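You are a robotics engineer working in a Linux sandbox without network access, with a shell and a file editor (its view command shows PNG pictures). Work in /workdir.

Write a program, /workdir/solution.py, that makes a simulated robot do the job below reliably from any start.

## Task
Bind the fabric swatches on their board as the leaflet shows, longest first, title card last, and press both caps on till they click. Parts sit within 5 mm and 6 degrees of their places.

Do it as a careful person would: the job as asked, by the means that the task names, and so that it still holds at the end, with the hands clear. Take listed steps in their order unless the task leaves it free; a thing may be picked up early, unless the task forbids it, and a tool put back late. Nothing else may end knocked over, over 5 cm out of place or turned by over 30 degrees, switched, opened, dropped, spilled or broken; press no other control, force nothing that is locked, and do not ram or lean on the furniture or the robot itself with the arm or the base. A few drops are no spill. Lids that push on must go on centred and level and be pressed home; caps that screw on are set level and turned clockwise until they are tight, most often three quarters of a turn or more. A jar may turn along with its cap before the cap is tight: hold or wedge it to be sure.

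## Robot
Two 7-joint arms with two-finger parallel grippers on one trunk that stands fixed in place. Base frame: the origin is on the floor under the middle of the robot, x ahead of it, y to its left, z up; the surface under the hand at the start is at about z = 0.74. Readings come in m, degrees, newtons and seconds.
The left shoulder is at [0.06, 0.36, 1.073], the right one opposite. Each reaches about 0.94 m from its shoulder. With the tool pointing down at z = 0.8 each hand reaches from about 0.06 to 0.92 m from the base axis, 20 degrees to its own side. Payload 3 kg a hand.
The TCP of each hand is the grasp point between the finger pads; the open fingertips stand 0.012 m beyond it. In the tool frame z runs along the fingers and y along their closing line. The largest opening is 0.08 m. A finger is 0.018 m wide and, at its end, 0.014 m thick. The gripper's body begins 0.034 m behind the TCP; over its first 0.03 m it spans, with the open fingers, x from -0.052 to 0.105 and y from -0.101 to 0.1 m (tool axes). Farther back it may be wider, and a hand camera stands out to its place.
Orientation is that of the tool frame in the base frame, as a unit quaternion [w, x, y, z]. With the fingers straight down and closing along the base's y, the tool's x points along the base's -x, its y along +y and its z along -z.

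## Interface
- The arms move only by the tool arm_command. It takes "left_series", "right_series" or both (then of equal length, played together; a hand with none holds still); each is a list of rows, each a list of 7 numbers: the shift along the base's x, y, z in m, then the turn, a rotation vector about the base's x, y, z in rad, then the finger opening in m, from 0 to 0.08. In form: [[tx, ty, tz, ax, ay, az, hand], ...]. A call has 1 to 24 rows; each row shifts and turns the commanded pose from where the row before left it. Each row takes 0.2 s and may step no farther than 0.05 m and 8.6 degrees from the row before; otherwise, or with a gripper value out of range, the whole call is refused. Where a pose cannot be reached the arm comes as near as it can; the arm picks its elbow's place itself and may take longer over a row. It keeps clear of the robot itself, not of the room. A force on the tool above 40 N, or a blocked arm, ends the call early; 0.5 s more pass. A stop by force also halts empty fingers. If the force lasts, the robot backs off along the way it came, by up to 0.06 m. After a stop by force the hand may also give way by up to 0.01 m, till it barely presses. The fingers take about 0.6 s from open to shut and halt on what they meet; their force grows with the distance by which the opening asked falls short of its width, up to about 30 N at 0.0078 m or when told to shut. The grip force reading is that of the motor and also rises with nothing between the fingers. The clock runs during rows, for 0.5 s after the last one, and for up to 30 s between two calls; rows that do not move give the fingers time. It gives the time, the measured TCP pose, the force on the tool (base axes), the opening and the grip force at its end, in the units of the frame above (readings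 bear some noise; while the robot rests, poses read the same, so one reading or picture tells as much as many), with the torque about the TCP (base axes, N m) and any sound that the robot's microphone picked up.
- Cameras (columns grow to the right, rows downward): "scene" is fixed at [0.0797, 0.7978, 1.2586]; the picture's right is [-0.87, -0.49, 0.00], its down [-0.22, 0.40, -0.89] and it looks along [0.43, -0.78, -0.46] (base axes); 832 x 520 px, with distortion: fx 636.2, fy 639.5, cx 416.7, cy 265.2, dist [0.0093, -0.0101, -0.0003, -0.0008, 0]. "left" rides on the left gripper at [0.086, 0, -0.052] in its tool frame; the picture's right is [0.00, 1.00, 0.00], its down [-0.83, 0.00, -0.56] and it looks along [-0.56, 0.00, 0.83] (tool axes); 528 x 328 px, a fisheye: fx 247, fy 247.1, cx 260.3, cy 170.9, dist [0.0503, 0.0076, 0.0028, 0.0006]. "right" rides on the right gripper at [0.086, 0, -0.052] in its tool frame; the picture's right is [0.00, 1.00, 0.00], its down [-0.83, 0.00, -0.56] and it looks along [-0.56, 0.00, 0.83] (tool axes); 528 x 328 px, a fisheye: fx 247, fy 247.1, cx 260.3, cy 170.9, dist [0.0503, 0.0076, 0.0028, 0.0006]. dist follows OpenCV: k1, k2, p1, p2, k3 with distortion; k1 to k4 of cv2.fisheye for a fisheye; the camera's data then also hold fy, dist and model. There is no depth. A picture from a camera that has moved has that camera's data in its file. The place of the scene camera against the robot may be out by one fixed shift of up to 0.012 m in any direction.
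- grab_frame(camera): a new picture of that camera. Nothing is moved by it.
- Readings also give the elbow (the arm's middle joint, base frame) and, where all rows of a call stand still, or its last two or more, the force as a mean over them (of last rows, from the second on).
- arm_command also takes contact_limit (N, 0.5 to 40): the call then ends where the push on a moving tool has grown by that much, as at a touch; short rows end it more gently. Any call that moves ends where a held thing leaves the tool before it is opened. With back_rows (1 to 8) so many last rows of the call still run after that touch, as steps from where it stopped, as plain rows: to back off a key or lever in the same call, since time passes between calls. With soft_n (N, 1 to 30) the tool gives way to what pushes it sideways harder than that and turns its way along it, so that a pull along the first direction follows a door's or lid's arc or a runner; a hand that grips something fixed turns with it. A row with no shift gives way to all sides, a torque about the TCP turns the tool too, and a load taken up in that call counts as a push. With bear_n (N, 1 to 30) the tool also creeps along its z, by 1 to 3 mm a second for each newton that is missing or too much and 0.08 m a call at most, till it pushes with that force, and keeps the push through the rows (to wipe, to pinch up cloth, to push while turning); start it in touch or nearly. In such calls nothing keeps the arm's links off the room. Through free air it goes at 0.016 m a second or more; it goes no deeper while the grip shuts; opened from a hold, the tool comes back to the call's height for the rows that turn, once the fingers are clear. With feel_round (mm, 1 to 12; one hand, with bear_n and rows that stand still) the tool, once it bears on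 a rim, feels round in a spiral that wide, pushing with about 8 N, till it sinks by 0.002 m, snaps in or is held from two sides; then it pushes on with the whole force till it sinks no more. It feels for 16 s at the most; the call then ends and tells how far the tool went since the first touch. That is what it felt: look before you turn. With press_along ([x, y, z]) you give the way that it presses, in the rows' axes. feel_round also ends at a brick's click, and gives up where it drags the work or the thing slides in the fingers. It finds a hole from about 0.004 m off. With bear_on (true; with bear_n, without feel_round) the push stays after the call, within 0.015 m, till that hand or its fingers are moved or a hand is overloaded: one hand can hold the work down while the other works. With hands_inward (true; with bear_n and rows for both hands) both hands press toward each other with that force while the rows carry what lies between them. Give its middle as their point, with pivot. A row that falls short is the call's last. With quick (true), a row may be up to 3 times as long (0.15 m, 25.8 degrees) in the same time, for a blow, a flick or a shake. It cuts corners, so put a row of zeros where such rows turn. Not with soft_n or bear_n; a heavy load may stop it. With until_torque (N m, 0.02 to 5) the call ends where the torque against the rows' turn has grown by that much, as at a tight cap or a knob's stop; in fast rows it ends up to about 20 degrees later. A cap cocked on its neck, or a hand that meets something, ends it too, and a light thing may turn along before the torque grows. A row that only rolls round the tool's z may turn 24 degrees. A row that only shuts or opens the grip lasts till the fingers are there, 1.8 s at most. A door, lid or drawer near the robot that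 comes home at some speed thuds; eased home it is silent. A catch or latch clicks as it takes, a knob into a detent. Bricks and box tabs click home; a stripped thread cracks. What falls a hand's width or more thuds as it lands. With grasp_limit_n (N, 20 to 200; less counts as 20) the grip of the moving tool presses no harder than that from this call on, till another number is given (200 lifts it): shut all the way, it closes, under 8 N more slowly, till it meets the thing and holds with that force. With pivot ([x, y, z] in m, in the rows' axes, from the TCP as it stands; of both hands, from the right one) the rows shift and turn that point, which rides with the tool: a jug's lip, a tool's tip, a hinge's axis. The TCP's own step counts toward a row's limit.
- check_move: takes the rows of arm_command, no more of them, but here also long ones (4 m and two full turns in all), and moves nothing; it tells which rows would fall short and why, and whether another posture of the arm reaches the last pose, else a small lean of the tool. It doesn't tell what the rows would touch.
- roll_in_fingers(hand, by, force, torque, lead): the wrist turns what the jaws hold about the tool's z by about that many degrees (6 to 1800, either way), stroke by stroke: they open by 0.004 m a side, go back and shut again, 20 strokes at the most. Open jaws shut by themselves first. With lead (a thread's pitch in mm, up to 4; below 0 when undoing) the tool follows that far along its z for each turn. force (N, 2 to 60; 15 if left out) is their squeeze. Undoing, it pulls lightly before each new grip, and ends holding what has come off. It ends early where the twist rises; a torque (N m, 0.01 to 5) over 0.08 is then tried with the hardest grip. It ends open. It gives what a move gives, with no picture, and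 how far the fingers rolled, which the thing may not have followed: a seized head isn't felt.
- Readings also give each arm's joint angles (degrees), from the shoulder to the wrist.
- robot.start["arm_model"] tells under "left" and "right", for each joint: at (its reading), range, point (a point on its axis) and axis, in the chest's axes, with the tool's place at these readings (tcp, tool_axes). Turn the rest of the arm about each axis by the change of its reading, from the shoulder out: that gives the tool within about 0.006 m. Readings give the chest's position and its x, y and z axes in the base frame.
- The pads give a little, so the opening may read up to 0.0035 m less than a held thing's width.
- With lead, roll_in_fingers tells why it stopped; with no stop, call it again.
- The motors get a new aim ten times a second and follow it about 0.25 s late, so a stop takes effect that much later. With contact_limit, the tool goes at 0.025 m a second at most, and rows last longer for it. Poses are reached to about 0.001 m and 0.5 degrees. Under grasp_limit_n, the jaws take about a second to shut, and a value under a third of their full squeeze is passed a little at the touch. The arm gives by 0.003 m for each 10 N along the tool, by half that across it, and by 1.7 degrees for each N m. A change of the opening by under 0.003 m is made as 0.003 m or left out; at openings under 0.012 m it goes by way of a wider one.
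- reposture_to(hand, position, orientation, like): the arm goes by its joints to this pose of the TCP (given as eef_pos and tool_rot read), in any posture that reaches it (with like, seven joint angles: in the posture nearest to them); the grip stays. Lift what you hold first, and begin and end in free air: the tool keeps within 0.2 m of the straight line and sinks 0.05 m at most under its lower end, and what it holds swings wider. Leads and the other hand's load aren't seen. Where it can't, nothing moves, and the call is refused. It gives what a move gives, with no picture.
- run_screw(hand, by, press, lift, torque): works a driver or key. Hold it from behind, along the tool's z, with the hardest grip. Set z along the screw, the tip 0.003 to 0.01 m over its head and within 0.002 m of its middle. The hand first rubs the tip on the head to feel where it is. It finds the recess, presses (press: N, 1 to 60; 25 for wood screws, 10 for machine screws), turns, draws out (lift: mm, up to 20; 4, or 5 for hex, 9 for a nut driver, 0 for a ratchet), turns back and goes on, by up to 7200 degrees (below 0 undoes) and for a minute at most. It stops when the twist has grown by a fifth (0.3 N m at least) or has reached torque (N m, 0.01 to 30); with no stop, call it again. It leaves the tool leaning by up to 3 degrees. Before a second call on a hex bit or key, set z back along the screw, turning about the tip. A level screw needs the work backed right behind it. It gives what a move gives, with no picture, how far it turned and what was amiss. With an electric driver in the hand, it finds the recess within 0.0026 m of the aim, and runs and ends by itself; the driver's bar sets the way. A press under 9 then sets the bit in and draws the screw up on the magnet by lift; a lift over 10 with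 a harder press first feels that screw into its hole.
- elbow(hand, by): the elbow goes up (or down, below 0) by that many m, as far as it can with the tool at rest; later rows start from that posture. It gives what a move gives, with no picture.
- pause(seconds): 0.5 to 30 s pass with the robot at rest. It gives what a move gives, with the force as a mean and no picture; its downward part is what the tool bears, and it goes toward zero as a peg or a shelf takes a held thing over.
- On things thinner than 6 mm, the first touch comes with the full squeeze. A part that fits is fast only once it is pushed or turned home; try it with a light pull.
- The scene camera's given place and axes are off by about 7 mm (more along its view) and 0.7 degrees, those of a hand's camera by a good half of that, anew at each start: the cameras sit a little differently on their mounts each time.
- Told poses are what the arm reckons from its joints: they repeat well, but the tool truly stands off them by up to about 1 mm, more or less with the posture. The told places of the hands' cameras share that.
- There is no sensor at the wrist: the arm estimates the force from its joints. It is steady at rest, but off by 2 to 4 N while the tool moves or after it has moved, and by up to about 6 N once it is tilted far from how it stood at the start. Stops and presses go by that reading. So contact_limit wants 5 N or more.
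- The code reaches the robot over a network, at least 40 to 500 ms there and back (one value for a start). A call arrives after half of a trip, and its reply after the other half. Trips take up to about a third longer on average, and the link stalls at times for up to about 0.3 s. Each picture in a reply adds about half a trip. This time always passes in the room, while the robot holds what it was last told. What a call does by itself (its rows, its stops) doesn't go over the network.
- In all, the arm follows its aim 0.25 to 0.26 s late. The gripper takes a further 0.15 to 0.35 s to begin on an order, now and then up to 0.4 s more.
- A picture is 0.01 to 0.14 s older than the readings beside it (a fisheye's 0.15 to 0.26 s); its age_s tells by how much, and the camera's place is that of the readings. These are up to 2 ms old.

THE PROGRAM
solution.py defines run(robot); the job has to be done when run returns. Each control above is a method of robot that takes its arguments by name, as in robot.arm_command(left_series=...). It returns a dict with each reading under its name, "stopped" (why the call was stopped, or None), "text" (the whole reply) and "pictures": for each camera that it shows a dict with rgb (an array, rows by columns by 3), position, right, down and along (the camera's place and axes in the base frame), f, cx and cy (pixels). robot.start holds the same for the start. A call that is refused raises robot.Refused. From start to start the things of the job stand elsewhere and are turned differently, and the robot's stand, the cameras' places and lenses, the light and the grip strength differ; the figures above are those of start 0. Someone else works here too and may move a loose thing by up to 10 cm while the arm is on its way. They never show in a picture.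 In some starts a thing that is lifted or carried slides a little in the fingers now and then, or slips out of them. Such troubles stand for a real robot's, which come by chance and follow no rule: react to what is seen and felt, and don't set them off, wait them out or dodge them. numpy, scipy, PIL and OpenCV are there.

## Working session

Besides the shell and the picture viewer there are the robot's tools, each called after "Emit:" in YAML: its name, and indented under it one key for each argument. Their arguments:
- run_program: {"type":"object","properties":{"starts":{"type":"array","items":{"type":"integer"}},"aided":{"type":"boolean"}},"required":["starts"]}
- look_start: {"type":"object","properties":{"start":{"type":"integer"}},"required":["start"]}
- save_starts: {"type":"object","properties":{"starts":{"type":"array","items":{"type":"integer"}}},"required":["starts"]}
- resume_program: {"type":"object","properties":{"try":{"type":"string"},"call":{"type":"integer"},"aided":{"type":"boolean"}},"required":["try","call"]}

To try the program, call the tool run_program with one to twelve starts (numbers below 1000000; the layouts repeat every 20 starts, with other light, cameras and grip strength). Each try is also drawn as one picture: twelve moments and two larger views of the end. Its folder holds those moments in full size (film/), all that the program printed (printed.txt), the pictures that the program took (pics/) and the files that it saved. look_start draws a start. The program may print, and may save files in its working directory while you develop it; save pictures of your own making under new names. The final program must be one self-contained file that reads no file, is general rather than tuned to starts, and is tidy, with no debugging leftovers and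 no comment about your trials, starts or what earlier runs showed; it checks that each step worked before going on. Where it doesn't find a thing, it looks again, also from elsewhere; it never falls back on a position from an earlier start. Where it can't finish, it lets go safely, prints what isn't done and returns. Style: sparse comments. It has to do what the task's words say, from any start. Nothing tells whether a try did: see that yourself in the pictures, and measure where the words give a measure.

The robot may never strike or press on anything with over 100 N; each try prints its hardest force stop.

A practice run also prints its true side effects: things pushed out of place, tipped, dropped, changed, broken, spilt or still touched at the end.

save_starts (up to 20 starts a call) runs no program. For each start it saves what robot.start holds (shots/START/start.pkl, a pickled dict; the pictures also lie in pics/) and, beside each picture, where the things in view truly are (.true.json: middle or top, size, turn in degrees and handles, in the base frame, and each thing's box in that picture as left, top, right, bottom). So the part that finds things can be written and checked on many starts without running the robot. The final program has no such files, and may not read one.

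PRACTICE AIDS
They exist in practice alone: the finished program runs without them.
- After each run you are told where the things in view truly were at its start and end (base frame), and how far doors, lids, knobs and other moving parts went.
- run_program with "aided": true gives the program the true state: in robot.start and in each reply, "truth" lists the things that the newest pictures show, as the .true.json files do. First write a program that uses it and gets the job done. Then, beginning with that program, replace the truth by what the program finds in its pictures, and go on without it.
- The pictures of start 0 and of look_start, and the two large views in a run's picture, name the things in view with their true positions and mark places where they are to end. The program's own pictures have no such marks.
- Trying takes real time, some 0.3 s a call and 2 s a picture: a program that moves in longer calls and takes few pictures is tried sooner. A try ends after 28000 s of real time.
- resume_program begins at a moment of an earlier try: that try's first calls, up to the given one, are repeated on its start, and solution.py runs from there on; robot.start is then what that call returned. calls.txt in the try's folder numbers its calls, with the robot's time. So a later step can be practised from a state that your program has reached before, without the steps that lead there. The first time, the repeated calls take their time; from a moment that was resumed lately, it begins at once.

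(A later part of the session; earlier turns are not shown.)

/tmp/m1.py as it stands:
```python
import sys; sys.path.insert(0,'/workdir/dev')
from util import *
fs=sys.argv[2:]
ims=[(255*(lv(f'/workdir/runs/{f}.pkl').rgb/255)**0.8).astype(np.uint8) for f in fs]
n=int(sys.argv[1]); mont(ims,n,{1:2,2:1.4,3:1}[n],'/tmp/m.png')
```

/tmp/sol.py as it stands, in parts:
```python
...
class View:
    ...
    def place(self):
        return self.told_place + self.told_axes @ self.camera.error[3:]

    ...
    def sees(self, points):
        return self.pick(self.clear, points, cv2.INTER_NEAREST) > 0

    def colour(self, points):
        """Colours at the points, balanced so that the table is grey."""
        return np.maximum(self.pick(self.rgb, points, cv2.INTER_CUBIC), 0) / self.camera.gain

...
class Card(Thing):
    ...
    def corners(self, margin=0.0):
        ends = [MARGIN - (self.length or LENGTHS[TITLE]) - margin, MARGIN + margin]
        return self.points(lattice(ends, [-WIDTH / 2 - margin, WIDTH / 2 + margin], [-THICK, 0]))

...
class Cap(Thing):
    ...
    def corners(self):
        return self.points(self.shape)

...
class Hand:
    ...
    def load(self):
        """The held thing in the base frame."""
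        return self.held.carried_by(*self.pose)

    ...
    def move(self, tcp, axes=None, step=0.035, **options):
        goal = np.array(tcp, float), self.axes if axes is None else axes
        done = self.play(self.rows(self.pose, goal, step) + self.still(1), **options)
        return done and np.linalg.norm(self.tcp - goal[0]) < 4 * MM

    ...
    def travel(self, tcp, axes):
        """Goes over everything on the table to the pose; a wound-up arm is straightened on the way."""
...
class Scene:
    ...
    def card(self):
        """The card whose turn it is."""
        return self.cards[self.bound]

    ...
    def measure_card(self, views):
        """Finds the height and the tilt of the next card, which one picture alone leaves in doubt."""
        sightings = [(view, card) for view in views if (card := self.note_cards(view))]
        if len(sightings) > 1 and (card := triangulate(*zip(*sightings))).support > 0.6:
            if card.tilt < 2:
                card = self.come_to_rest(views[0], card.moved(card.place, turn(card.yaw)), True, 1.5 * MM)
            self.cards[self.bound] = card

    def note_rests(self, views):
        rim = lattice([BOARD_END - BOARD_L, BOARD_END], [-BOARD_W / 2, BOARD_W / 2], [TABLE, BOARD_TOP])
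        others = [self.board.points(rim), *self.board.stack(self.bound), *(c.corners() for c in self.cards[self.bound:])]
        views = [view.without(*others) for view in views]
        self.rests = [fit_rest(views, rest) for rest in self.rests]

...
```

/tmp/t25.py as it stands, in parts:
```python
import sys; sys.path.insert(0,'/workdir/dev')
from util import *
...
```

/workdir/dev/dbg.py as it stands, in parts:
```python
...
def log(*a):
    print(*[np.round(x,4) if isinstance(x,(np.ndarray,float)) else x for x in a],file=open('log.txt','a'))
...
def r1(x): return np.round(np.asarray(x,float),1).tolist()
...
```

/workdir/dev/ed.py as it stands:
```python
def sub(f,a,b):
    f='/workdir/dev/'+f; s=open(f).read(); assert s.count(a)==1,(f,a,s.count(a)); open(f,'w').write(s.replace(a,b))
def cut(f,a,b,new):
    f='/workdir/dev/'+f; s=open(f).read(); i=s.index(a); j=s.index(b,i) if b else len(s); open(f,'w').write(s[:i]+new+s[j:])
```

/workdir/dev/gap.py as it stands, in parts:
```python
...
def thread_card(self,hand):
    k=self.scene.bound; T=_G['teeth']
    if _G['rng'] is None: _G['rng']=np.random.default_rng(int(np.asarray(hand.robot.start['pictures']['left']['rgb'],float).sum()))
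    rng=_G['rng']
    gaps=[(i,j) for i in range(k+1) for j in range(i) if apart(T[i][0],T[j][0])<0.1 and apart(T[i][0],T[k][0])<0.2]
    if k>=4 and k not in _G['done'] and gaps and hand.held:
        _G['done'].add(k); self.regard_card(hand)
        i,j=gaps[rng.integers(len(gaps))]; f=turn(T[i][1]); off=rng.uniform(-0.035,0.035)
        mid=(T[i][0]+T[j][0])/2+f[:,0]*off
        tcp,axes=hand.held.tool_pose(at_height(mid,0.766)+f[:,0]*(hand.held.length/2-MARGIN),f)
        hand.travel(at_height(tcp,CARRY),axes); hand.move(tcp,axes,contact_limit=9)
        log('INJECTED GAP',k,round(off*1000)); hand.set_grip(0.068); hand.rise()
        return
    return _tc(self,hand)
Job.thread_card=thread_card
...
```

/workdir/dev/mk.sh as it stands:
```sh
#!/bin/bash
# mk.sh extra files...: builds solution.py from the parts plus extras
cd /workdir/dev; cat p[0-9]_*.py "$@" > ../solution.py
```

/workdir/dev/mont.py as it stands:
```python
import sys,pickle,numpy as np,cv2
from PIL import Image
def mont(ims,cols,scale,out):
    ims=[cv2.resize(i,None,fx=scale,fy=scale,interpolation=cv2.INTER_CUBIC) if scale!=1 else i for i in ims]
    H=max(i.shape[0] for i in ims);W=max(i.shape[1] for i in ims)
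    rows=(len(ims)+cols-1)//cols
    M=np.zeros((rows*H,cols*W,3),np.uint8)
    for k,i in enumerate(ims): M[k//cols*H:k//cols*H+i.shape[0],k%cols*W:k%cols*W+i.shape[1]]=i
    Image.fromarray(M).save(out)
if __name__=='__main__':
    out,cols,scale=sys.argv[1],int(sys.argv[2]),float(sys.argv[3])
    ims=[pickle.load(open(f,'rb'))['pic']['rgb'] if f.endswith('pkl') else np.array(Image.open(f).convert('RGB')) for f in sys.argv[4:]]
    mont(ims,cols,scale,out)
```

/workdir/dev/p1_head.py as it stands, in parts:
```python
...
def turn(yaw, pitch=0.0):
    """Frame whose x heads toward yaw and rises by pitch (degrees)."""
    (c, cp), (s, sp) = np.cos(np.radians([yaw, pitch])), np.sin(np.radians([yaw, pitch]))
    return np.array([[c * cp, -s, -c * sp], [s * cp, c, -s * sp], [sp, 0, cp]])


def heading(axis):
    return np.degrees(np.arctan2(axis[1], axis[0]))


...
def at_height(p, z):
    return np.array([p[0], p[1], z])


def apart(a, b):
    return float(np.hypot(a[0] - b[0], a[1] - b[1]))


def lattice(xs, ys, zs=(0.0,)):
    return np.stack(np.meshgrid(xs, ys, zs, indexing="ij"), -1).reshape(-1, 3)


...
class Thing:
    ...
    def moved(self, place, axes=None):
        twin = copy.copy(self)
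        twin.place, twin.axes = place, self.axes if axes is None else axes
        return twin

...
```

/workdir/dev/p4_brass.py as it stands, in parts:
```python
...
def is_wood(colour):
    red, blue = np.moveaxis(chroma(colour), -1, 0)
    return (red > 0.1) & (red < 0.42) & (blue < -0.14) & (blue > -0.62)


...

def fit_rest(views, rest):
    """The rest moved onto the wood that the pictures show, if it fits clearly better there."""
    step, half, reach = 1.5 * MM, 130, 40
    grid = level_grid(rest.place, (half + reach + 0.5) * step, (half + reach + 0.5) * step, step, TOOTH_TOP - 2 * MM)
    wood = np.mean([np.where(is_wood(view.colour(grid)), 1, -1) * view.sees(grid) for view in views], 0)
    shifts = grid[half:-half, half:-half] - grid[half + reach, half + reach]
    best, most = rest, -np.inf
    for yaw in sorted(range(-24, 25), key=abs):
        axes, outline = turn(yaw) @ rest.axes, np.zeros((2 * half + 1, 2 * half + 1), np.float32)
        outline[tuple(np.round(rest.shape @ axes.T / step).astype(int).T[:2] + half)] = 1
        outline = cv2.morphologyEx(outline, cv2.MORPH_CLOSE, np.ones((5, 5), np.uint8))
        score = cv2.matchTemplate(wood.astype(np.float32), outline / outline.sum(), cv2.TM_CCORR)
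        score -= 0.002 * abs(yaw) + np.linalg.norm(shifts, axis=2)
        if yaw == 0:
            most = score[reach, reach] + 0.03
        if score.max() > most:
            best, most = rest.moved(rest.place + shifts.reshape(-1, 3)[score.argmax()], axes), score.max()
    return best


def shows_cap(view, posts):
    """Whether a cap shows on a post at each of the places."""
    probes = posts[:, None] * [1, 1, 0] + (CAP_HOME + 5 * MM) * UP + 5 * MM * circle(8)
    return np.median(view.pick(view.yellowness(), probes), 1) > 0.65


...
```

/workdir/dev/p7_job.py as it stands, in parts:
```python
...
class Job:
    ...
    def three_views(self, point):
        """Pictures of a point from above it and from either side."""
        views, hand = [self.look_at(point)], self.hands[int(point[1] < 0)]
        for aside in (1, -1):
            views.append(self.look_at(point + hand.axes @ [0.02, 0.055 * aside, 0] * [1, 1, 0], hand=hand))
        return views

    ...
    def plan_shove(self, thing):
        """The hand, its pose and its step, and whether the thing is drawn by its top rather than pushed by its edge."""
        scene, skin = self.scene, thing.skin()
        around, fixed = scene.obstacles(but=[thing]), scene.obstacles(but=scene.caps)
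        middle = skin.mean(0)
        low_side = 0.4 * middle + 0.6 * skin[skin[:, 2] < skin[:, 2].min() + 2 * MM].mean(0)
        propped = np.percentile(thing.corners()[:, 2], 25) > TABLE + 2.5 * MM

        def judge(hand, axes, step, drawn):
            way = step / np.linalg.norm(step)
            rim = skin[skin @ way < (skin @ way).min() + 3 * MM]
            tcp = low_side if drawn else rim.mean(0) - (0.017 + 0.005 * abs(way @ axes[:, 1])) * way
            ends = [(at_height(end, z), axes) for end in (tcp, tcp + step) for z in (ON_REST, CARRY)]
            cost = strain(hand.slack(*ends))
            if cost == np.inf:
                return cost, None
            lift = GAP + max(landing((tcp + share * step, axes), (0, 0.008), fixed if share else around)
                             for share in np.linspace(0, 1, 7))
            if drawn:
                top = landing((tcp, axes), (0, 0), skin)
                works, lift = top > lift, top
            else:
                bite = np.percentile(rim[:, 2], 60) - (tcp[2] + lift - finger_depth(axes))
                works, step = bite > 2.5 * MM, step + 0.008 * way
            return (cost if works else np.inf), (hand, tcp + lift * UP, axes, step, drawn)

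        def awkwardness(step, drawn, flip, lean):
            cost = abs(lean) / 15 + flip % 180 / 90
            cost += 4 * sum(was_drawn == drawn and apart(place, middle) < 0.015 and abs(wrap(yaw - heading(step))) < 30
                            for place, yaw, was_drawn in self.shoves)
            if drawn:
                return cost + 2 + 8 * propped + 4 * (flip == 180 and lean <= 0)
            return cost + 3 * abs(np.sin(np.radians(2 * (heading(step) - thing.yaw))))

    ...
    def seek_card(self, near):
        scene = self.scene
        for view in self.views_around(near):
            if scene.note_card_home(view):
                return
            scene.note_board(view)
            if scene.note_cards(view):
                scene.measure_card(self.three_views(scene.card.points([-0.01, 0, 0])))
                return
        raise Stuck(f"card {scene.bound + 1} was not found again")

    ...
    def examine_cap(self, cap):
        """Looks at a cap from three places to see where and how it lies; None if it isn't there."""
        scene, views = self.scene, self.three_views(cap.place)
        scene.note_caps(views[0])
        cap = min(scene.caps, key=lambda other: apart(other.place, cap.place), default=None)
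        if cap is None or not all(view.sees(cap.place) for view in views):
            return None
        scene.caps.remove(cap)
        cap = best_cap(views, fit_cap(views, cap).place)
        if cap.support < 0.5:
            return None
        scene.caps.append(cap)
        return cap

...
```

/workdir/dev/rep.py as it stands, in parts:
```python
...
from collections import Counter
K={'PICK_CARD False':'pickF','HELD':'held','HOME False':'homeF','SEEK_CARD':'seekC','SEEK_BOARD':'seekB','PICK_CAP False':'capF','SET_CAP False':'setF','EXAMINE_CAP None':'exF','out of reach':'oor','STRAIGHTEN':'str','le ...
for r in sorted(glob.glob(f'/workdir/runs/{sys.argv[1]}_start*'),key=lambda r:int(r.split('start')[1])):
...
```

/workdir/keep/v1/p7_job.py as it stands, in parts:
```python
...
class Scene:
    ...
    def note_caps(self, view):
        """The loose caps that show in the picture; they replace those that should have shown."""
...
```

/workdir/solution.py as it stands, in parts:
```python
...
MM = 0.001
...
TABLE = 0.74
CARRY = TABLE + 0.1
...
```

```bash
cd /workdir; python - <<'EOF'
import sys; sys.path.insert(0,'/workdir/dev')
from ed import *
cut('p4_brass.py','def fit_rest','def shows_cap','''def fit_rest(views, rest):
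    """The rest moved onto the wood that the pictures show, if it fits clearly better there."""
    step, half, reach = 1.5 * MM, 130, 70
    cells = np.arange(-half - reach, half + reach + 1)
    grid = step * lattice(cells, cells).reshape(len(cells), -1, 3)
    points, shifts = grid + at_height(rest.place, TOOTH_TOP - 2 * MM), grid[half:-half, half:-half]
    wood = np.mean([np.where(is_wood(view.colour(points)), 1, -1) * view.sees(points) for view in views], 0)
    best, most = rest, -np.inf
    for yaw in sorted(range(-24, 25), key=abs):
        axes, outline = turn(yaw) @ rest.axes, np.zeros((2 * half + 1, 2 * half + 1), np.float32)
        outline[tuple(np.round(rest.shape @ axes.T / step).astype(int).T[:2] + half)] = 1
        outline = cv2.morphologyEx(outline, cv2.MORPH_CLOSE, np.ones((5, 5), np.uint8))
        score = cv2.matchTemplate(wood.astype(np.float32), outline / outline.sum(), cv2.TM_CCORR)
        score -= 0.002 * abs(yaw) + np.linalg.norm(shifts, axis=2)
        if yaw == 0:
            most = score[reach, reach] + 0.06
        if score.max() > most:
            best, most = rest.moved(rest.place + shifts.reshape(-1, 3)[score.argmax()], axes), score.max()
    return best


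''')
EOF
python /tmp/t25.py 036 037
```

```text
036_start12/v137.pkl moved [ 1.  -0.5] 0.0
036_start12/v174.pkl moved [ 0.5 -1. ] 0.0
036_start83/v110.pkl moved [ 1. -0.] 0.0
037_start12/v078.pkl moved [1.  0.5] -1.0
037_start12/v100.pkl moved [0.5 0.5] 0.0
037_start12/v122.pkl moved [-1.   0.5] 0.0
037_start12/v177.pkl moved [5. 0.] 0.0
037_start12/v181.pkl moved [1.5 1. ] 0.0
037_start12/v191.pkl moved [2.5 0.5] -1.0
037_start18/v107.pkl moved [-1.   0.5] 0.0
037_start7/v066.pkl moved [-0.5 -0.2] 0.0
037_start7/v116.pkl moved [0.  0.8] 0.0
[0.87567797 0.74764143 0.20064283] 124 0.6120624542236328
```

```bash
cd /workdir/dev; python - <<'EOF'
import sys; sys.path.insert(0,'/workdir/dev')
from ed import *
sub('p7_job.py','''                scene.measure_card(self.three_views(scene.card.points([-0.01, 0, 0])))
''','''                views = self.three_views(scene.card.points([-0.01, 0, 0]))
                scene.measure_card(views)
                scene.note_rests(views)
''')
sub('p7_job.py','''        scene.note_caps(views[0])
        cap = min(''','''        scene.note_rests(views)
        scene.note_caps(views[0])
        cap = min(''')
sub('p7_job.py','''        propped = np.percentile(thing.corners()[:, 2], 25) > TABLE + 2.5 * MM
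''','''        # What lies on a rest may drag it along, so it is drawn only by short steps, and best toward the rest's place.
        propped = np.percentile(thing.corners()[:, 2], 25) > TABLE + 2.5 * MM
        rest = min(scene.rests, key=lambda rest: apart(rest.place, middle))
''')
sub('p7_job.py','''                works, lift = top > lift, top
''','''                works, lift, step = top > lift, top, 0.025 * way if propped else step
''')
sub('p7_job.py','''            cost = abs(lean) / 15 + flip % 180 / 90
''','''            cost = abs(lean) / 15 + flip % 180 / 90 + (rest.place - rest.home) @ turn(heading(step))[:, 0] / (4 * MM)
''')
EOF
cat >> dbg.py <<'EOF'
_fr=fit_rest
def fit_rest(views,rest):
    r=_fr(views,rest)
    if r is not rest: log('REST MOVED',r1(r.place*1000),r1(r.yaw),[(t['centre'],t['yaw']) for t in TRUTH[0] or [] if 'rest' in t['name'] and apart(t['centre'],r.place)<0.15])
    return r
EOF
python - <<'EOF'
s=open('/workdir/dev/gap.py').read()
s=s.replace("hand.travel(at_height(tcp,CARRY),axes); hand.move(tcp,axes,contact_limit=9)\n","hand.travel(at_height(tcp,CARRY),axes)\n        if not hand.held: return\n        hand.move(tcp,axes,contact_limit=9)\n")
open('/workdir/dev/gap.py','w').write(s)
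EOF
sed -i "s/'SHOVE':'shove'/'PLAN_SHOVE':'shove','REST MOVED':'rest'/" rep.py
./mk.sh dbg.py gap.py; cd ..; python -c "import solution"; sed -n '/def plan_shove/,/def shove/p' dev/p7_job.py
```

```text
    def plan_shove(self, thing):
        """The hand, its pose and its step, and whether the thing is drawn by its top rather than pushed by its edge."""
        scene, skin = self.scene, thing.skin()
        around, fixed = scene.obstacles(but=[thing]), scene.obstacles(but=scene.caps)
        middle = skin.mean(0)
        low_side = 0.4 * middle + 0.6 * skin[skin[:, 2] < skin[:, 2].min() + 2 * MM].mean(0)
        # What lies on a rest may drag it along, so it is drawn only by short steps, and best toward the rest's place.
        propped = np.percentile(thing.corners()[:, 2], 25) > TABLE + 2.5 * MM
        rest = min(scene.rests, key=lambda rest: apart(rest.place, middle))

        def judge(hand, axes, step, drawn):
            way = step / np.linalg.norm(step)
            rim = skin[skin @ way < (skin @ way).min() + 3 * MM]
            tcp = low_side if drawn else rim.mean(0) - (0.017 + 0.005 * abs(way @ axes[:, 1])) * way
            ends = [(at_height(end, z), axes) for end in (tcp, tcp + step) for z in (ON_REST, CARRY)]
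            cost = strain(hand.slack(*ends))
            if cost == np.inf:
                return cost, None
            lift = GAP + max(landing((tcp + share * step, axes), (0, 0.008), fixed if share else around)
                             for share in np.linspace(0, 1, 7))
            if drawn:
                top = landing((tcp, axes), (0, 0), skin)
                works, lift, step = top > lift, top, 0.025 * way if propped else step
            else:
                bite = np.percentile(rim[:, 2], 60) - (tcp[2] + lift - finger_depth(axes))
                works, step = bite > 2.5 * MM, step + 0.008 * way
            return (cost if works else np.inf), (hand, tcp + lift * UP, axes, step, drawn)

        def awkwardness(step, drawn, flip, lean):
            cost = abs(lean) / 15 + flip % 180 / 90 + (rest.place - rest.home) @ turn(heading(step))[:, 0] / (4 * MM)
            cost += 4 * sum(was_drawn == drawn and apart(place, middle) < 0.015 and abs(wrap(yaw - heading(step))) < 30
                            for place, yaw, was_drawn in self.shoves)
            if drawn:
                return cost + 2 + 8 * propped + 4 * (flip == 180 and lean <= 0)
            return cost + 3 * abs(np.sin(np.radians(2 * (heading(step) - thing.yaw))))

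        options = [(cost + awkwardness(step, drawn, flip, lean) - hand.side * thing.place[1],
                    hand, posture(heading(step) + flip, lean), step, drawn)
                   for cost, step in scene.ways_out(thing, [middle] + [place for place, _, _ in self.shoves])
                   for hand in self.hands for flip in range(0, 360, 90) for lean in (0, 18, -18, 36)
                   for drawn in (False, True)]
        return self.cheapest(options, judge)[1]

    def shove(self, thing):
```

Emit:
run_program:
  starts: [12,7,32,27,121,35]
  aided: true

```text
start 12: the program ran to its end; ended at 830 s after 445 calls; force stops 0; side effects: none; picture: runs/038_start12/film.png
truly, at the start (base frame, m): swatch board middle [0.737, 0.052, 0.771], turned 85.0 degrees; fabric swatch middle [0.724, -0.131, 0.753], turned -90.0 degrees; fabric swatch middle [0.703, 0.33, 0.753], turned -101.0 degrees; fabric swatch middle [0.669, 0.159, 0.753], turned -101.0 degrees; fabric swatch middle [0.724, -0.305, 0.753], turned -90.0 degrees; fabric swatch middle [0.72, 0.415, 0.753], turned -101.0 degrees; fabric swatch middle [0.724, -0.044, 0.753], turned -90.0 degrees; fabric swatch middle [0.686, 0.245, 0.753], turned -101.0 degrees; title card middle [0.724, -0.218, 0.753], turned -90.0 degrees; brass cap middle [0.52, 0.287, 0.748], turned 109.0 degrees; brass cap middle [0.606, -0.048, 0.748], turned -140.0 degrees; card rest middle [0.724, -0.174, 0.745], turned -90.0 degrees; card rest middle [0.695, 0.287, 0.745], turned -101.0 degrees; swatch leaflet middle [0.959, 0.053, 0.873], turned -92.0 degrees
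truly, at the end (base frame, m): swatch board middle [0.738, 0.052, 0.771], turned 85.0 degrees; fabric swatch middle [0.741, 0.051, 0.754], turned 85.0 degrees; fabric swatch middle [0.734, 0.051, 0.759], turned 85.0 degrees; fabric swatch middle [0.727, 0.052, 0.764], turned 85.0 degrees; fabric swatch middle [0.719, 0.054, 0.769], turned 85.0 degrees; fabric swatch middle [0.711, 0.054, 0.774], turned 85.0 degrees; fabric swatch middle [0.704, 0.055, 0.779], turned 85.0 degrees; fabric swatch middle [0.697, 0.054, 0.784], turned 85.0 degrees; title card middle [0.69, 0.055, 0.789], turned 85.0 degrees; brass cap middle [0.52, 0.287, 0.748], turned 109.0 degrees; brass cap middle [0.606, -0.048, 0.748], turned -140.0 degrees; card rest middle [0.695, 0.289, 0.745], turned -102.0 degrees; mitten pack middle [0.64, -0.73, 0.748], turned -4.0 degrees; folded bib middle [0.5, -0.73, 0.748], turned 3.0 degrees; card rest middle [0.724, -0.176, 0.745], turned -90.0 degrees; teal mailer left inner wall middle [0.538, -0.836, 0.741], turned to 0.0 degrees (shut 90.0, open 0.0)
truly, parts that move: teal mailer left inner wall turns from 90 (shut) to 0 (open) degrees: 0 at the start, 0 to 0 on the way, 0 at the end
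Not done: scenario over; 8 of 8 cards and 0 of 2 caps are on.

start 7: the program ran to its end; ended at 668 s after 385 calls; force stops 0; side effects: none; picture: runs/038_start7/film.png
truly, at the start (base frame, m): swatch board middle [0.625, 0.07, 0.771], turned -93.0 degrees; fabric swatch middle [0.656, -0.175, 0.753], turned -80.0 degrees; fabric swatch middle [0.644, 0.35, 0.753], turned -103.0 degrees; fabric swatch middle [0.603, 0.181, 0.753], turned -103.0 degrees; fabric swatch middle [0.686, -0.346, 0.753], turned -80.0 degrees; fabric swatch middle [0.664, 0.435, 0.753], turned -103.0 degrees; fabric swatch middle [0.641, -0.089, 0.753], turned -80.0 degrees; fabric swatch middle [0.624, 0.265, 0.753], turned -103.0 degrees; title card middle [0.671, -0.261, 0.753], turned -80.0 degrees; brass cap middle [0.42, -0.003, 0.748], turned -173.0 degrees; brass cap middle [0.611, 0.001, 0.748], turned 154.0 degrees; card rest middle [0.663, -0.218, 0.745], turned -80.0 degrees; card rest middle [0.634, 0.308, 0.745], turned -103.0 degrees; swatch leaflet middle [0.88, 0.083, 0.873], turned -96.0 degrees
truly, at the end (base frame, m): swatch board middle [0.626, 0.075, 0.771], turned -91.0 degrees; fabric swatch middle [0.623, 0.075, 0.754], turned -91.0 degrees; fabric swatch middle [0.63, 0.075, 0.759], turned -91.0 degrees; fabric swatch middle [0.638, 0.075, 0.764], turned -91.0 degrees; fabric swatch middle [0.645, 0.073, 0.769], turned -90.0 degrees; fabric swatch middle [0.652, 0.074, 0.774], turned -91.0 degrees; fabric swatch middle [0.661, 0.074, 0.779], turned -91.0 degrees; fabric swatch middle [0.667, 0.074, 0.784], turned -91.0 degrees; title card middle [0.675, 0.074, 0.789], turned -91.0 degrees; brass cap middle [0.42, -0.003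, 0.748], turned -173.0 degrees; brass cap middle [0.611, 0.001, 0.748], turned 154.0 degrees; card rest middle [0.634, 0.307, 0.745], turned -103.0 degrees; card rest middle [0.663, -0.218, 0.745], turned -80.0 degrees; mitten pack middle [0.59, -0.73, 0.748], turned -4.0 degrees; folded bib middle [0.45, -0.73, 0.748], turned 3.0 degrees; teal mailer left inner wall middle [0.488, -0.836, 0.741], turned to 0.0 degrees (shut 90.0, open 0.0)
truly, parts that move: teal mailer left inner wall turns from 90 (shut) to 0 (open) degrees: 0 at the start, 0 to 0 on the way, 0 at the end
Not done: scenario over; 8 of 8 cards and 0 of 2 caps are on.

start 32: the program ran to its end; ended at 983 s after 518 calls; force stops 0; side effects: none; picture: runs/038_start32/film.png
truly, at the start (base frame, m): swatch board middle [0.737, 0.052, 0.771], turned 85.0 degrees; fabric swatch middle [0.724, -0.131, 0.753], turned -90.0 degrees; fabric swatch middle [0.703, 0.33, 0.753], turned -101.0 degrees; fabric swatch middle [0.669, 0.159, 0.753], turned -101.0 degrees; fabric swatch middle [0.724, -0.305, 0.753], turned -90.0 degrees; fabric swatch middle [0.72, 0.415, 0.753], turned -101.0 degrees; fabric swatch middle [0.724, -0.044, 0.753], turned -90.0 degrees; fabric swatch middle [0.686, 0.245, 0.753], turned -101.0 degrees; title card middle [0.724, -0.218, 0.753], turned -90.0 degrees; brass cap middle [0.52, 0.287, 0.748], turned 109.0 degrees; brass cap middle [0.606, -0.048, 0.748], turned -140.0 degrees; card rest middle [0.724, -0.174, 0.745], turned -90.0 degrees; card rest middle [0.695, 0.287, 0.745], turned -101.0 degrees
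truly, at the end (base frame, m): swatch board middle [0.738, 0.052, 0.771], turned 86.0 degrees; fabric swatch middle [0.741, 0.052, 0.754], turned 86.0 degrees; fabric swatch middle [0.734, 0.052, 0.759], turned 86.0 degrees; fabric swatch middle [0.727, 0.053, 0.764], turned 86.0 degrees; fabric swatch middle [0.719, 0.053, 0.769], turned 86.0 degrees; fabric swatch middle [0.712, 0.054, 0.774], turned 86.0 degrees; fabric swatch middle [0.705, 0.054, 0.779], turned 86.0 degrees; fabric swatch middle [0.697, 0.054, 0.784], turned 86.0 degrees; title card middle [0.689, 0.055, 0.789], turned 86.0 degrees; brass cap middle [0.52, 0.287, 0.748], turned 109.0 degrees; brass cap middle [0.606, -0.048, 0.748], turned -140.0 degrees; card rest middle [0.695, 0.288, 0.745], turned -101.0 degrees; mitten pack middle [0.64, -0.73, 0.748], turned -4.0 degrees; card rest middle [0.722, -0.18, 0.745], turned -89.0 degrees; folded bib middle [0.5, -0.73, 0.748], turned 3.0 degrees; teal mailer left inner wall middle [0.538, -0.836, 0.741], turned to 0.0 degrees (shut 90.0, open 0.0)
truly, parts that move: teal mailer left inner wall turns from 90 (shut) to 0 (open) degrees: 0 at the start, 0 to 0 on the way, 0 at the end
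Not done: scenario over; 8 of 8 cards and 0 of 2 caps are on.

start 27: the program ran to its end; ended at 679 s after 384 calls; force stops 0; side effects: none; picture: runs/038_start27/film.png
truly, at the start (base frame, m): swatch board middle [0.625, 0.07, 0.771], turned -93.0 degrees; fabric swatch middle [0.656, -0.175, 0.753], turned -80.0 degrees; fabric swatch middle [0.644, 0.35, 0.753], turned -103.0 degrees; fabric swatch middle [0.603, 0.181, 0.753], turned -103.0 degrees; fabric swatch middle [0.686, -0.346, 0.753], turned -80.0 degrees; fabric swatch middle [0.664, 0.435, 0.753], turned -103.0 degrees; fabric swatch middle [0.641, -0.089, 0.753], turned -80.0 degrees; fabric swatch middle [0.624, 0.265, 0.753], turned -103.0 degrees; title card middle [0.671, -0.261, 0.753], turned -80.0 degrees; brass cap middle [0.42, -0.003, 0.748], turned -173.0 degrees; brass cap middle [0.611, 0.001, 0.748], turned 154.0 degrees; card rest middle [0.663, -0.218, 0.745], turned -80.0 degrees; card rest middle [0.634, 0.308, 0.745], turned -103.0 degrees; swatch leaflet middle [0.88, 0.083, 0.873], turned -96.0 degrees; mitten pack middle [0.59, -0.73, 0.748], turned -4.0 degrees
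truly, at the end (base frame, m): swatch board middle [0.627, 0.069, 0.771], turned -94.0 degrees; fabric swatch middle [0.622, 0.069, 0.754], turned -94.0 degrees; fabric swatch middle [0.631, 0.068, 0.759], turned -94.0 degrees; fabric swatch middle [0.638, 0.068, 0.764], turned -94.0 degrees; fabric swatch middle [0.646, 0.068, 0.769], turned -94.0 degrees; fabric swatch middle [0.653, 0.067, 0.774], turned -94.0 degrees; fabric swatch middle [0.661, 0.067, 0.779], turned -94.0 degrees; fabric swatch middle [0.667, 0.066, 0.784], turned -94.0 degrees; title card middle [0.675, 0.066, 0.789], turned -94.0 degrees; brass cap middle [0.42, -0.003, 0.748], turned -173.0 degrees; brass cap middle [0.611, 0.001, 0.748], turned 154.0 degrees; card rest middle [0.634, 0.308, 0.745], turned -103.0 degrees; card rest middle [0.662, -0.218, 0.745], turned -80.0 degrees; mitten pack middle [0.59, -0.73, 0.748], turned -4.0 degrees; folded bib middle [0.45, -0.73, 0.748], turned 3.0 degrees; teal mailer left inner wall middle [0.488, -0.836, 0.741], turned to 0.0 degrees (shut 90.0, open 0.0)
truly, parts that move: teal mailer left inner wall turns from 90 (shut) to 0 (open) degrees: 0 at the start, 0 to 0 on the way, 0 at the end
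Not done: scenario over; 8 of 8 cards and 0 of 2 caps are on.

start 121: the program ran to its end; ended at 837 s after 445 calls; force stops 1, the hardest at 40 N; side effects: none; picture: runs/038_start121/film.png
truly, at the start (base frame, m): swatch board middle [0.678, 0.0, 0.771], turned -90.0 degrees; fabric swatch middle [0.58, -0.214, 0.753], turned -79.0 degrees; fabric swatch middle [0.591, 0.302, 0.753], turned -102.0 degrees; fabric swatch middle [0.554, 0.132, 0.753], turned -102.0 degrees; fabric swatch middle [0.614, -0.384, 0.753], turned -79.0 degrees; fabric swatch middle [0.609, 0.387, 0.753], turned -102.0 degrees; fabric swatch middle [0.563, -0.128, 0.753], turned -79.0 degrees; fabric swatch middle [0.572, 0.217, 0.753], turned -102.0 degrees; title card middle [0.597, -0.299, 0.753], turned -79.0 degrees; brass cap middle [0.514, -0.043, 0.748], turned -96.0 degrees; brass cap middle [0.537, -0.001, 0.748], turned -144.0 degrees; card rest middle [0.582, 0.26, 0.745], turned -102.0 degrees; card rest middle [0.589, -0.256, 0.745], turned -79.0 degrees
truly, at the end (base frame, m): swatch board middle [0.679, -0.001, 0.771], turned -90.0 degrees; fabric swatch middle [0.676, 0.001, 0.754], turned -92.0 degrees; fabric swatch middle [0.683, -0.001, 0.759], turned -90.0 degrees; fabric swatch middle [0.69, -0.001, 0.764], turned -89.0 degrees; fabric swatch middle [0.698, -0.002, 0.769], turned -90.0 degrees; fabric swatch middle [0.705, -0.001, 0.774], turned -90.0 degrees; fabric swatch middle [0.713, -0.002, 0.779], turned -90.0 degrees; fabric swatch middle [0.721, -0.002, 0.784], turned -90.0 degrees; title card middle [0.728, -0.001, 0.789], turned -90.0 degrees; brass cap middle [0.514, -0.043, 0.748], turned -96.0 degrees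; brass cap middle [0.537, -0.001, 0.748], turned -144.0 degrees; card rest middle [0.581, 0.262, 0.745], turned -102.0 degrees; card rest middle [0.589, -0.258, 0.745], turned -79.0 degrees; mitten pack middle [0.64, -0.78, 0.748], turned -4.0 degrees; folded bib middle [0.5, -0.78, 0.748], turned 3.0 degrees
Not done: scenario over; 8 of 8 cards and 0 of 2 caps are on.

start 35: the program ran to its end; ended at 1691 s after 482 calls; force stops 0; side effects: none; picture: runs/038_start35/film.png
truly, at the start (base frame, m): swatch board middle [0.694, 0.103, 0.771], turned 95.0 degrees; fabric swatch middle [0.611, -0.097, 0.753], turned -77.0 degrees; fabric swatch middle [0.802, 0.391, 0.753], turned -87.0 degrees; fabric swatch middle [0.81, 0.217, 0.753], turned -87.0 degrees; fabric swatch middle [0.65, -0.267, 0.753], turned -77.0 degrees; fabric swatch middle [0.799, 0.478, 0.753], turned -87.0 degrees; fabric swatch middle [0.592, -0.012, 0.753], turned -77.0 degrees; fabric swatch middle [0.806, 0.304, 0.753], turned -87.0 degrees; title card middle [0.631, -0.182, 0.753], turned -77.0 degrees; brass cap middle [0.536, 0.116, 0.748], turned 67.0 degrees; brass cap middle [0.554, 0.161, 0.748], turned 65.0 degrees; card rest middle [0.621, -0.139, 0.745], turned -77.0 degrees
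truly, at the end (base frame, m): swatch board middle [0.694, 0.103, 0.771], turned 95.0 degrees; fabric swatch middle [0.698, 0.103, 0.754], turned 95.0 degrees; fabric swatch middle [0.69, 0.102, 0.759], turned 95.0 degrees; fabric swatch middle [0.683, 0.102, 0.764], turned 95.0 degrees; fabric swatch middle [0.676, 0.101, 0.769], turned 95.0 degrees; fabric swatch middle [0.668, 0.1, 0.774], turned 95.0 degrees; fabric swatch middle [0.543, -0.068, 0.742], turned -78.0 degrees; fabric swatch middle [0.806, 0.304, 0.753], turned -87.0 degrees; title card middle [0.631, -0.182, 0.753], turned -77.0 degrees; brass cap middle [0.536, 0.116, 0.748], turned 67.0 degrees; brass cap middle [0.554, 0.161, 0.748], turned 65.0 degrees; folded bib middle [0.55, -0.68, 0.748], turned 3.0 degrees; card rest middle [0.804, 0.348, 0.745], turned -87.0 degrees; mitten pack middle [0.69, -0.68, 0.748], turned -4.0 degrees; card rest middle [0.621, -0.139, 0.745], turned -77.0 degrees; teal mailer left inner wall middle [0.588, -0.786, 0.741], turned to 0.0 degrees (shut 90.0, open 0.0)
truly, parts that move: teal mailer left inner wall turns from 90 (shut) to 0 (open) degrees: 0 at the start, 0 to 0 on the way, 0 at the end
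Not done: card 6 could not be put on the posts; 5 of 8 cards and 0 of 2 caps are on.
```

```bash
cd /workdir; python dev/rep.py 038; grep -n -E "PLAN_SHOVE|INJECTED|PLAN_CARD|HOME True|STOP|PUT_DOWN|bear_n|REST" runs/038_start35/log.txt | sed -n '/GAP 5/,$p' | cut -c1-170 | head -50; grep -n "look" runs/038_start35/log.txt | sed -n '68,90p' | tr '\n' ' '
```

```text
038_start7 Not done: scenario over; 8 of 8 cards and 0 of 2 caps are on. inj=4 homeF=9 seekC=9 str=2 shove=5
     END cards ok caps [(0.748, 0), (0.748, 0)] board moved 5
038_start12 Not done: scenario over; 8 of 8 cards and 0 of 2 caps are on. slip=1 homeF=13 seekC=10 inj=4 shove=5
     END cards ok caps [(0.748, 0), (0.748, 0)] board moved 1
038_start27 Not done: scenario over; 8 of 8 cards and 0 of 2 caps are on. inj=4 homeF=11 seekC=9 shove=5
     END cards ok caps [(0.748, 0), (0.748, 0)] board moved 2
038_start32 Not done: scenario over; 8 of 8 cards and 0 of 2 caps are on. slip=5 homeF=19 seekC=15 inj=4 held=2 put=2 shove=3 touch9=1 pickF=1
     END [('card rest', np.float64(0.006), 1.0)] caps [(0.748, 0), (0.748, 0)] board moved 1
038_start35 Not done: card 6 could not be put on the posts; 5 of 8 cards and 0 of 2 caps are on. inj=2 homeF=34 seekC=34 held=1 put=1 touch7=1 shove=31
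     END [(5, [131.0, 157.0, -37.0], 7.0, 0), (6, [-171.0, -190.0, -31.0], -2.0, 0), (7, [39.0, 278.0, -36.0], 8.0, 0)] caps [(0.748, 0), (0.748, 0)] board moved 0
038_start121 Not done: scenario over; 8 of 8 cards and 0 of 2 caps are on. homeF=16 seekC=11 pickF=1 inj=4 shove=5 40N=1 held=1 put=1
     END cards ok caps [(0.748, 0), (0.748, 0)] board moved 1
299:INJECTED GAP 5 -9
319:PLAN_CARD 5 None at [624.4, -49.9, 750.0] yaw 13 pitch 0 roll 0 sup 0.99 | err [-0.3, -0.3, 1.5] true tilt 0
320:PLAN_SHOVE right PUSH at [30.0, 0.0, 8.1] hd -180 lean 0 step [-98.0, -0.0, 0.0] z 0.7581
344:PLAN_CARD 5 None at [576.1, -61.5, 745.0] yaw 13 pitch 0 roll 0 sup 0.99 | err [0.4, -0.8, 0.5] true tilt 0
345:PLAN_SHOVE None
363:PLAN_CARD 5 None at [576.0, -61.3, 745.0] yaw 13 pitch 0 roll 0 sup 0.99 | err [0.3, -0.7, 0.5] true tilt 0
364:PLAN_SHOVE None
382:PLAN_CARD 5 None at [576.1, -61.3, 745.0] yaw 13 pitch 0 roll 0 sup 0.99 | err [0.4, -0.6, 0.5] true tilt 0
383:PLAN_SHOVE None
401:PLAN_CARD 5 None at [576.1, -61.4, 745.0] yaw 13 pitch 0 roll 0 sup 0.98 | err [0.4, -0.7, 0.5] true tilt 0
402:PLAN_SHOVE None
420:PLAN_CARD 5 None at [576.1, -61.4, 745.0] yaw 13 pitch 0 roll 0 sup 0.99 | err [0.4, -0.6, 0.5] true tilt 0
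421:PLAN_SHOVE None
439:PLAN_CARD 5 None at [576.1, -61.4, 745.0] yaw 13 pitch 0 roll 0 sup 0.97 | err [0.4, -0.7, 0.5] true tilt 0
440:PLAN_SHOVE None
458:PLAN_CARD 5 None at [576.1, -61.3, 745.0] yaw 13 pitch 0 roll 0 sup 0.99 | err [0.4, -0.6, 0.5] true tilt 0
459:PLAN_SHOVE None
477:PLAN_CARD 5 None at [576.1, -61.4, 745.0] yaw 13 pitch 0 roll 0 sup 0.99 | err [0.4, -0.6, 0.5] true tilt 0
478:PLAN_SHOVE None
496:PLAN_CARD 5 None at [576.0, -61.3, 745.0] yaw 13 pitch 0 roll 0 sup 0.99 | err [0.3, -0.7, 0.5] true tilt 0
497:PLAN_SHOVE None
515:PLAN_CARD 5 None at [576.1, -61.4, 745.0] yaw 13 pitch 0 roll 0 sup 0.97 | err [0.4, -0.7, 0.5] true tilt 0
516:PLAN_SHOVE None
534:PLAN_CARD 5 None at [576.1, -61.3, 745.0] yaw 13 pitch 0 roll 0 sup 0.99 | err [0.4, -0.6, 0.5] true tilt 0
535:PLAN_SHOVE None
553:PLAN_CARD 5 None at [576.1, -61.3, 745.0] yaw 13 pitch 0 roll 0 sup 0.99 | err [0.4, -0.5, 0.5] true tilt 0
554:PLAN_SHOVE None
572:PLAN_CARD 5 None at [576.1, -61.4, 745.0] yaw 13 pitch 0 roll 0 sup 0.98 | err [0.4, -0.7, 0.5] true tilt 0
573:PLAN_SHOVE None
591:PLAN_CARD 5 None at [576.1, -61.4, 745.0] yaw 13 pitch 0 roll 0 sup 0.99 | err [0.4, -0.7, 0.5] true tilt 0
592:PLAN_SHOVE None
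610:PLAN_CARD 5 None at [576.3, -61.3, 745.0] yaw 13 pitch 0 roll 0 sup 0.99 | err [0.6, -0.6, 0.5] true tilt 0
611:PLAN_SHOVE None
629:PLAN_CARD 5 None at [576.0, -61.4, 745.0] yaw 13 pitch 0 roll 0 sup 0.99 | err [0.3, -0.7, 0.5] true tilt 0
630:PLAN_SHOVE None
648:PLAN_CARD 5 None at [576.2, -61.4, 745.0] yaw 13 pitch 0 roll 0 sup 0.98 | err [0.5, -0.7, 0.5] true tilt 0
649:PLAN_SHOVE None
667:PLAN_CARD 5 None at [576.1, -61.4, 745.0] yaw 13 pitch 0 roll 0 sup 0.99 | err [0.4, -0.7, 0.5] true tilt 0
668:PLAN_SHOVE None
686:PLAN_CARD 5 None at [576.1, -61.4, 745.0] yaw 13 pitch 0 roll 0 sup 1.00 | err [0.4, -0.7, 0.5] true tilt 0
687:PLAN_SHOVE None
705:PLAN_CARD 5 None at [575.9, -61.3, 745.0] yaw 13 pitch 0 roll 0 sup 0.99 | err [0.2, -0.6, 0.5] true tilt 0
706:PLAN_SHOVE None
724:PLAN_CARD 5 None at [576.0, -61.3, 745.0] yaw 13 pitch 0 roll 0 sup 0.97 | err [0.3, -0.6, 0.5] true tilt 0
725:PLAN_SHOVE None
743:PLAN_CARD 5 None at [576.0, -61.3, 745.0] yaw 13 pitch 0 roll 0 sup 0.99 | err [0.3, -0.6, 0.5] true tilt 0
744:PLAN_SHOVE None
762:PLAN_CARD 5 None at [576.1, -61.4, 745.0] yaw 13 pitch 0 roll 0 sup 0.99 | err [0.4, -0.7, 0.5] true tilt 0
763:PLAN_SHOVE None
781:PLAN_CARD 5 None at [576.2, -61.5, 745.0] yaw 13 pitch 0 roll 0 sup 0.97 | err [0.5, -0.8, 0.5] true tilt 0
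295:  look v067.pkl 304:  look v068.pkl 309:  look v069.pkl 311:  look v070.pkl 313:  look v071.pkl 329:  look v072.pkl 334:  look v073.pkl 336:  look v074.pkl 338:  look v075.pkl 348:  look v076.pkl 353:  look v077.pkl 355:  look v078.pkl 357:  look v079.pkl 367:  look v080.pkl 372:  look v081.pkl 374:  look v082.pkl 376:  look v083.pkl 386:  look v084.pkl 391:  look v085.pkl 393:  look v086.pkl 395:  look v087.pkl 405:  look v088.pkl 410:  look v089.pkl 
```

```bash
cd /workdir; sed -n 320,346p runs/038_start35/log.txt | cut -c1-170; cat /tmp/off.py; python /tmp/m1.py 3 038_start35/v073 038_start35/v074 038_start35/v075
```

```text
PLAN_SHOVE right PUSH at [30.0, 0.0, 8.1] hd -180 lean 0 step [-98.0, -0.0, 0.0] z 0.7581
  play r 31  -> [0.6537, -0.0451, 0.8399] hd -167 ln -0 F [-0.3, -3.1, 1.0] op 0.0 t 437.1   
  play r 3 {'contact_limit': 9} -> [0.6545, -0.0432, 0.773] hd -167 ln -0 F [-1.0, -0.8, -0.5] op 0.0 t 440.7   
  play r 7 {'contact_limit': 9} -> [0.6529, -0.0429, 0.7584] hd -167 ln 0 F [-1.3, -1.2, 0.8] op 0.0 t 443.1   
  play r 15 {'contact_limit': 9} -> [0.5581, -0.0649, 0.7586] hd -167 ln 0 F [1.1, 0.5, -0.5] op 0.0 t 448.1   
  play r 4  -> [0.5581, -0.0655, 0.8397] hd -167 ln 0 F [0.5, -0.8, -0.6] op 0.0 t 449.6   
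  play r 4  -> [0.5581, -0.0656, 0.8395] hd -167 ln 0 F [0.3, -0.9, -0.7] op 0.07 t 451.8   
SHOVE [ 0.5288 -0.0716  0.75  ]
  play r 32  -> [0.4739, -0.0939, 0.8895] hd 22 ln 12 F [-2.0, -0.9, -1.8] op 0.07 t 459.8   
  look v072.pkl
  board ([535.6, -67.3, 802.0], -143.8, 31.1, 0.4)
NOTE_CARD_HOME False
  board ([535.8, -67.3, 802.0], -144.2, 31.0, 0.4)
  play r 5  -> [0.5074, -0.0848, 0.8358] hd 21 ln 12 F [1.5, -1.2, 0.0] op 0.07 t 462.3   
  look v073.pkl
  play r 7  -> [0.5468, -0.13, 0.8345] hd 21 ln 12 F [-1.6, -1.0, -0.9] op 0.07 t 464.9   
  look v074.pkl
  play r 9  -> [0.5067, -0.0269, 0.8355] hd 21 ln 12 F [0.1, -4.4, 0.7] op 0.07 t 467.9   
  look v075.pkl
   single at [576.0, -61.6, 744.3] yaw 13 pitch 0 roll 0 sup 1.00 | err [0.3, -0.9, -0.2] true tilt 0
   single at [575.5, -61.0, 743.8] yaw 13 pitch 0 roll 0 sup 1.00 | err [-0.2, -0.3, -0.7] true tilt 0
   single at [576.3, -61.6, 744.3] yaw 12 pitch 0 roll 0 sup 1.00 | err [0.5, -0.9, -0.2] true tilt 0
   STEREO at [576.1, -61.5, 744.9] yaw 13 pitch -0 roll -0 sup 0.99 | err [0.3, -0.8, 0.7] true tilt 0
SEEK_CARD at [576.1, -61.5, 745.0] yaw 13 pitch 0 roll 0 sup 0.99 | err [0.4, -0.8, 0.5] true tilt 0
PLAN_CARD 5 None at [576.1, -61.5, 745.0] yaw 13 pitch 0 roll 0 sup 0.99 | err [0.4, -0.8, 0.5] true tilt 0
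PLAN_SHOVE None
SHOVE [ 0.5761 -0.0615  0.745 ]
import sys; sys.path.insert(0,"/workdir/dev")
from util import *
class R:
    def __init__(s,n): s.start=pickle.load(open(f'/workdir/shots/{n}/start.pkl','rb'))
def build(n):
    job=Job(R(n)); sc=job.scene; T=truth(n)
    cs=sorted(tcards(T),key=lambda c:-c[0])
    if len(cs)<8: return None
    b=[t for t in T if t['name']=='swatch board'][0]; y=b['yaw']+90; f=turn(y)
    mid=np.array(b['centre'])+f[:,0]*(BOARD_L/2-BOARD_END)
    sc.board=Board(mid+f[:,1]*0.016,mid-f[:,1]*0.016,MM)
    sc.lay_out([Card(at_height(p,ON_REST),turn(y),LENGTHS[i],i==7) for i,(L,p,y) in enumerate(cs)],[None]*8)
    sc.caps=[Cap(np.array(t['centre']),turn(0)) for t in T if 'cap' in t['name']]
    sc.leaflet=max([sc.leaflet]+[c.place[0]+CAP_R+12*MM for c in sc.caps])
    for h in job.hands: h.leaflet=sc.leaflet
    return job
if __name__=='__main__':
  for n in range(20):
    job=build(n)
    if not job: print(n,'incomplete'); continue
    sc=job.scene; out=[]; t0=time.time()
    for sc.bound in range(8):
        p=job.plan_card()
        if not p: out.append('NONE'); continue
        h,held,o=p; q=-held.place@held.axes*1000
        c=job.threading(h,held,sc.obstacles())[0]
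        out.append('%s%d/%d/%d/%d%s'%(h.name[0],-q[0],round(np.degrees(np.arcsin(held.axes[2,0]))),round(q[2]),o*1000,'' if c<99 else '*'))
    sc.bound=8; t1=time.time()
    for sc.capped in range(2):
        cap=min(sc.caps,key=lambda c:apart(c.place,sc.board.place)); p=job.plan_cap(cap); sc.caps.remove(cap)
        out.append('NONE' if not p else '%s%d/%d/%d%s'%(p[0].name[0].upper(),p[0].winding(p[2]),round(lean_of(p[2])),p[3]*1000,'' if job.capping(p[0],lean_of(p[2]))[0]<99 else '*'))
    print(n,' '.join(out),'%.1f %.1f'%(t1-t0,time.time()-t1))
```

View /tmp/m.png

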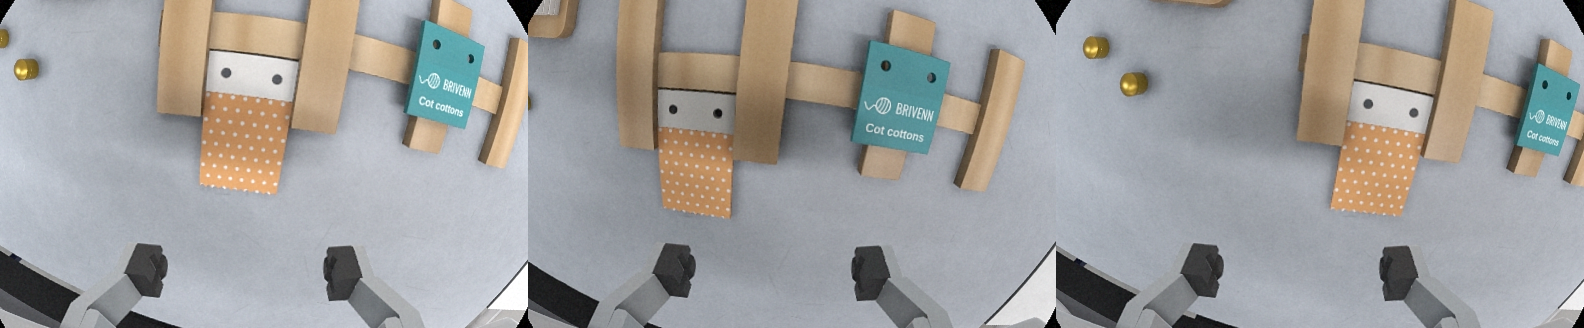

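```bash
cd /workdir; cat > /tmp/t26.py <<'EOF'
import sys; sys.path.insert(0,'/workdir/dev')
from util import *
import re
# every logged board detection against the truth
out=[]
for r in sorted(glob.glob('/workdir/runs/0[23]*_start*')):
    if not os.path.exists(r+'/log.txt'): continue
    L=open(r+'/log.txt').read().split('\n'); bound=0; b=None; f=None; capped=0
    for i,l in enumerate(L):
        if l.startswith('  look'):
            f=r+'/'+l.split()[1]; new=True
        if 'HOME True' in l: bound+=1
        if l.startswith('SET_CAP True'): capped+=1
        m=re.match(r'  board \(\[(.*?), (.*?), .*?\], (.*?), (.*?), (.*?)\)',l)
        if m and f and os.path.exists(f):
            if new:
                T=pickle.load(open(f,'rb'))['truth']; new=False
                if T is None: break
                for t in T:
                    if 'board' in t['name']: b=t
            if not b: continue
            x,y,yaw,gap,match=map(float,m.groups()); p=np.array(b['centre'])+turn(b['yaw']+90)[:,0]*0.0675
            e=apart(p,[x/1000,y/1000]); out.append((f,bound+('NOTE_CARD_HOME' in L[i+1]),capped,e,match,p,b['yaw']+90))
pickle.dump(out,open('/tmp/boards.pkl','wb'))
bad=[o for o in out if o[3]>0.015]; print(len(out),len(bad))
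seen=set()
for o in bad:
    if o[0][:-9] in seen and 'start35' in o[0]: continue
    seen.add(o[0][:-9]); print(o[0][14:],o[1],o[2],round(o[3],3),o[4])
print(np.percentile([o[4] for o in out if o[3]<=0.015],(0,1,5,25,50)))
EOF
python /tmp/t26.py
```

```text
2062 3
030_start16/v121.pkl 6 0 0.101 0.4
038_start35/v072.pkl 6 0 0.188 0.4
[-0.3  0.   0.3  0.8  0.8]
```

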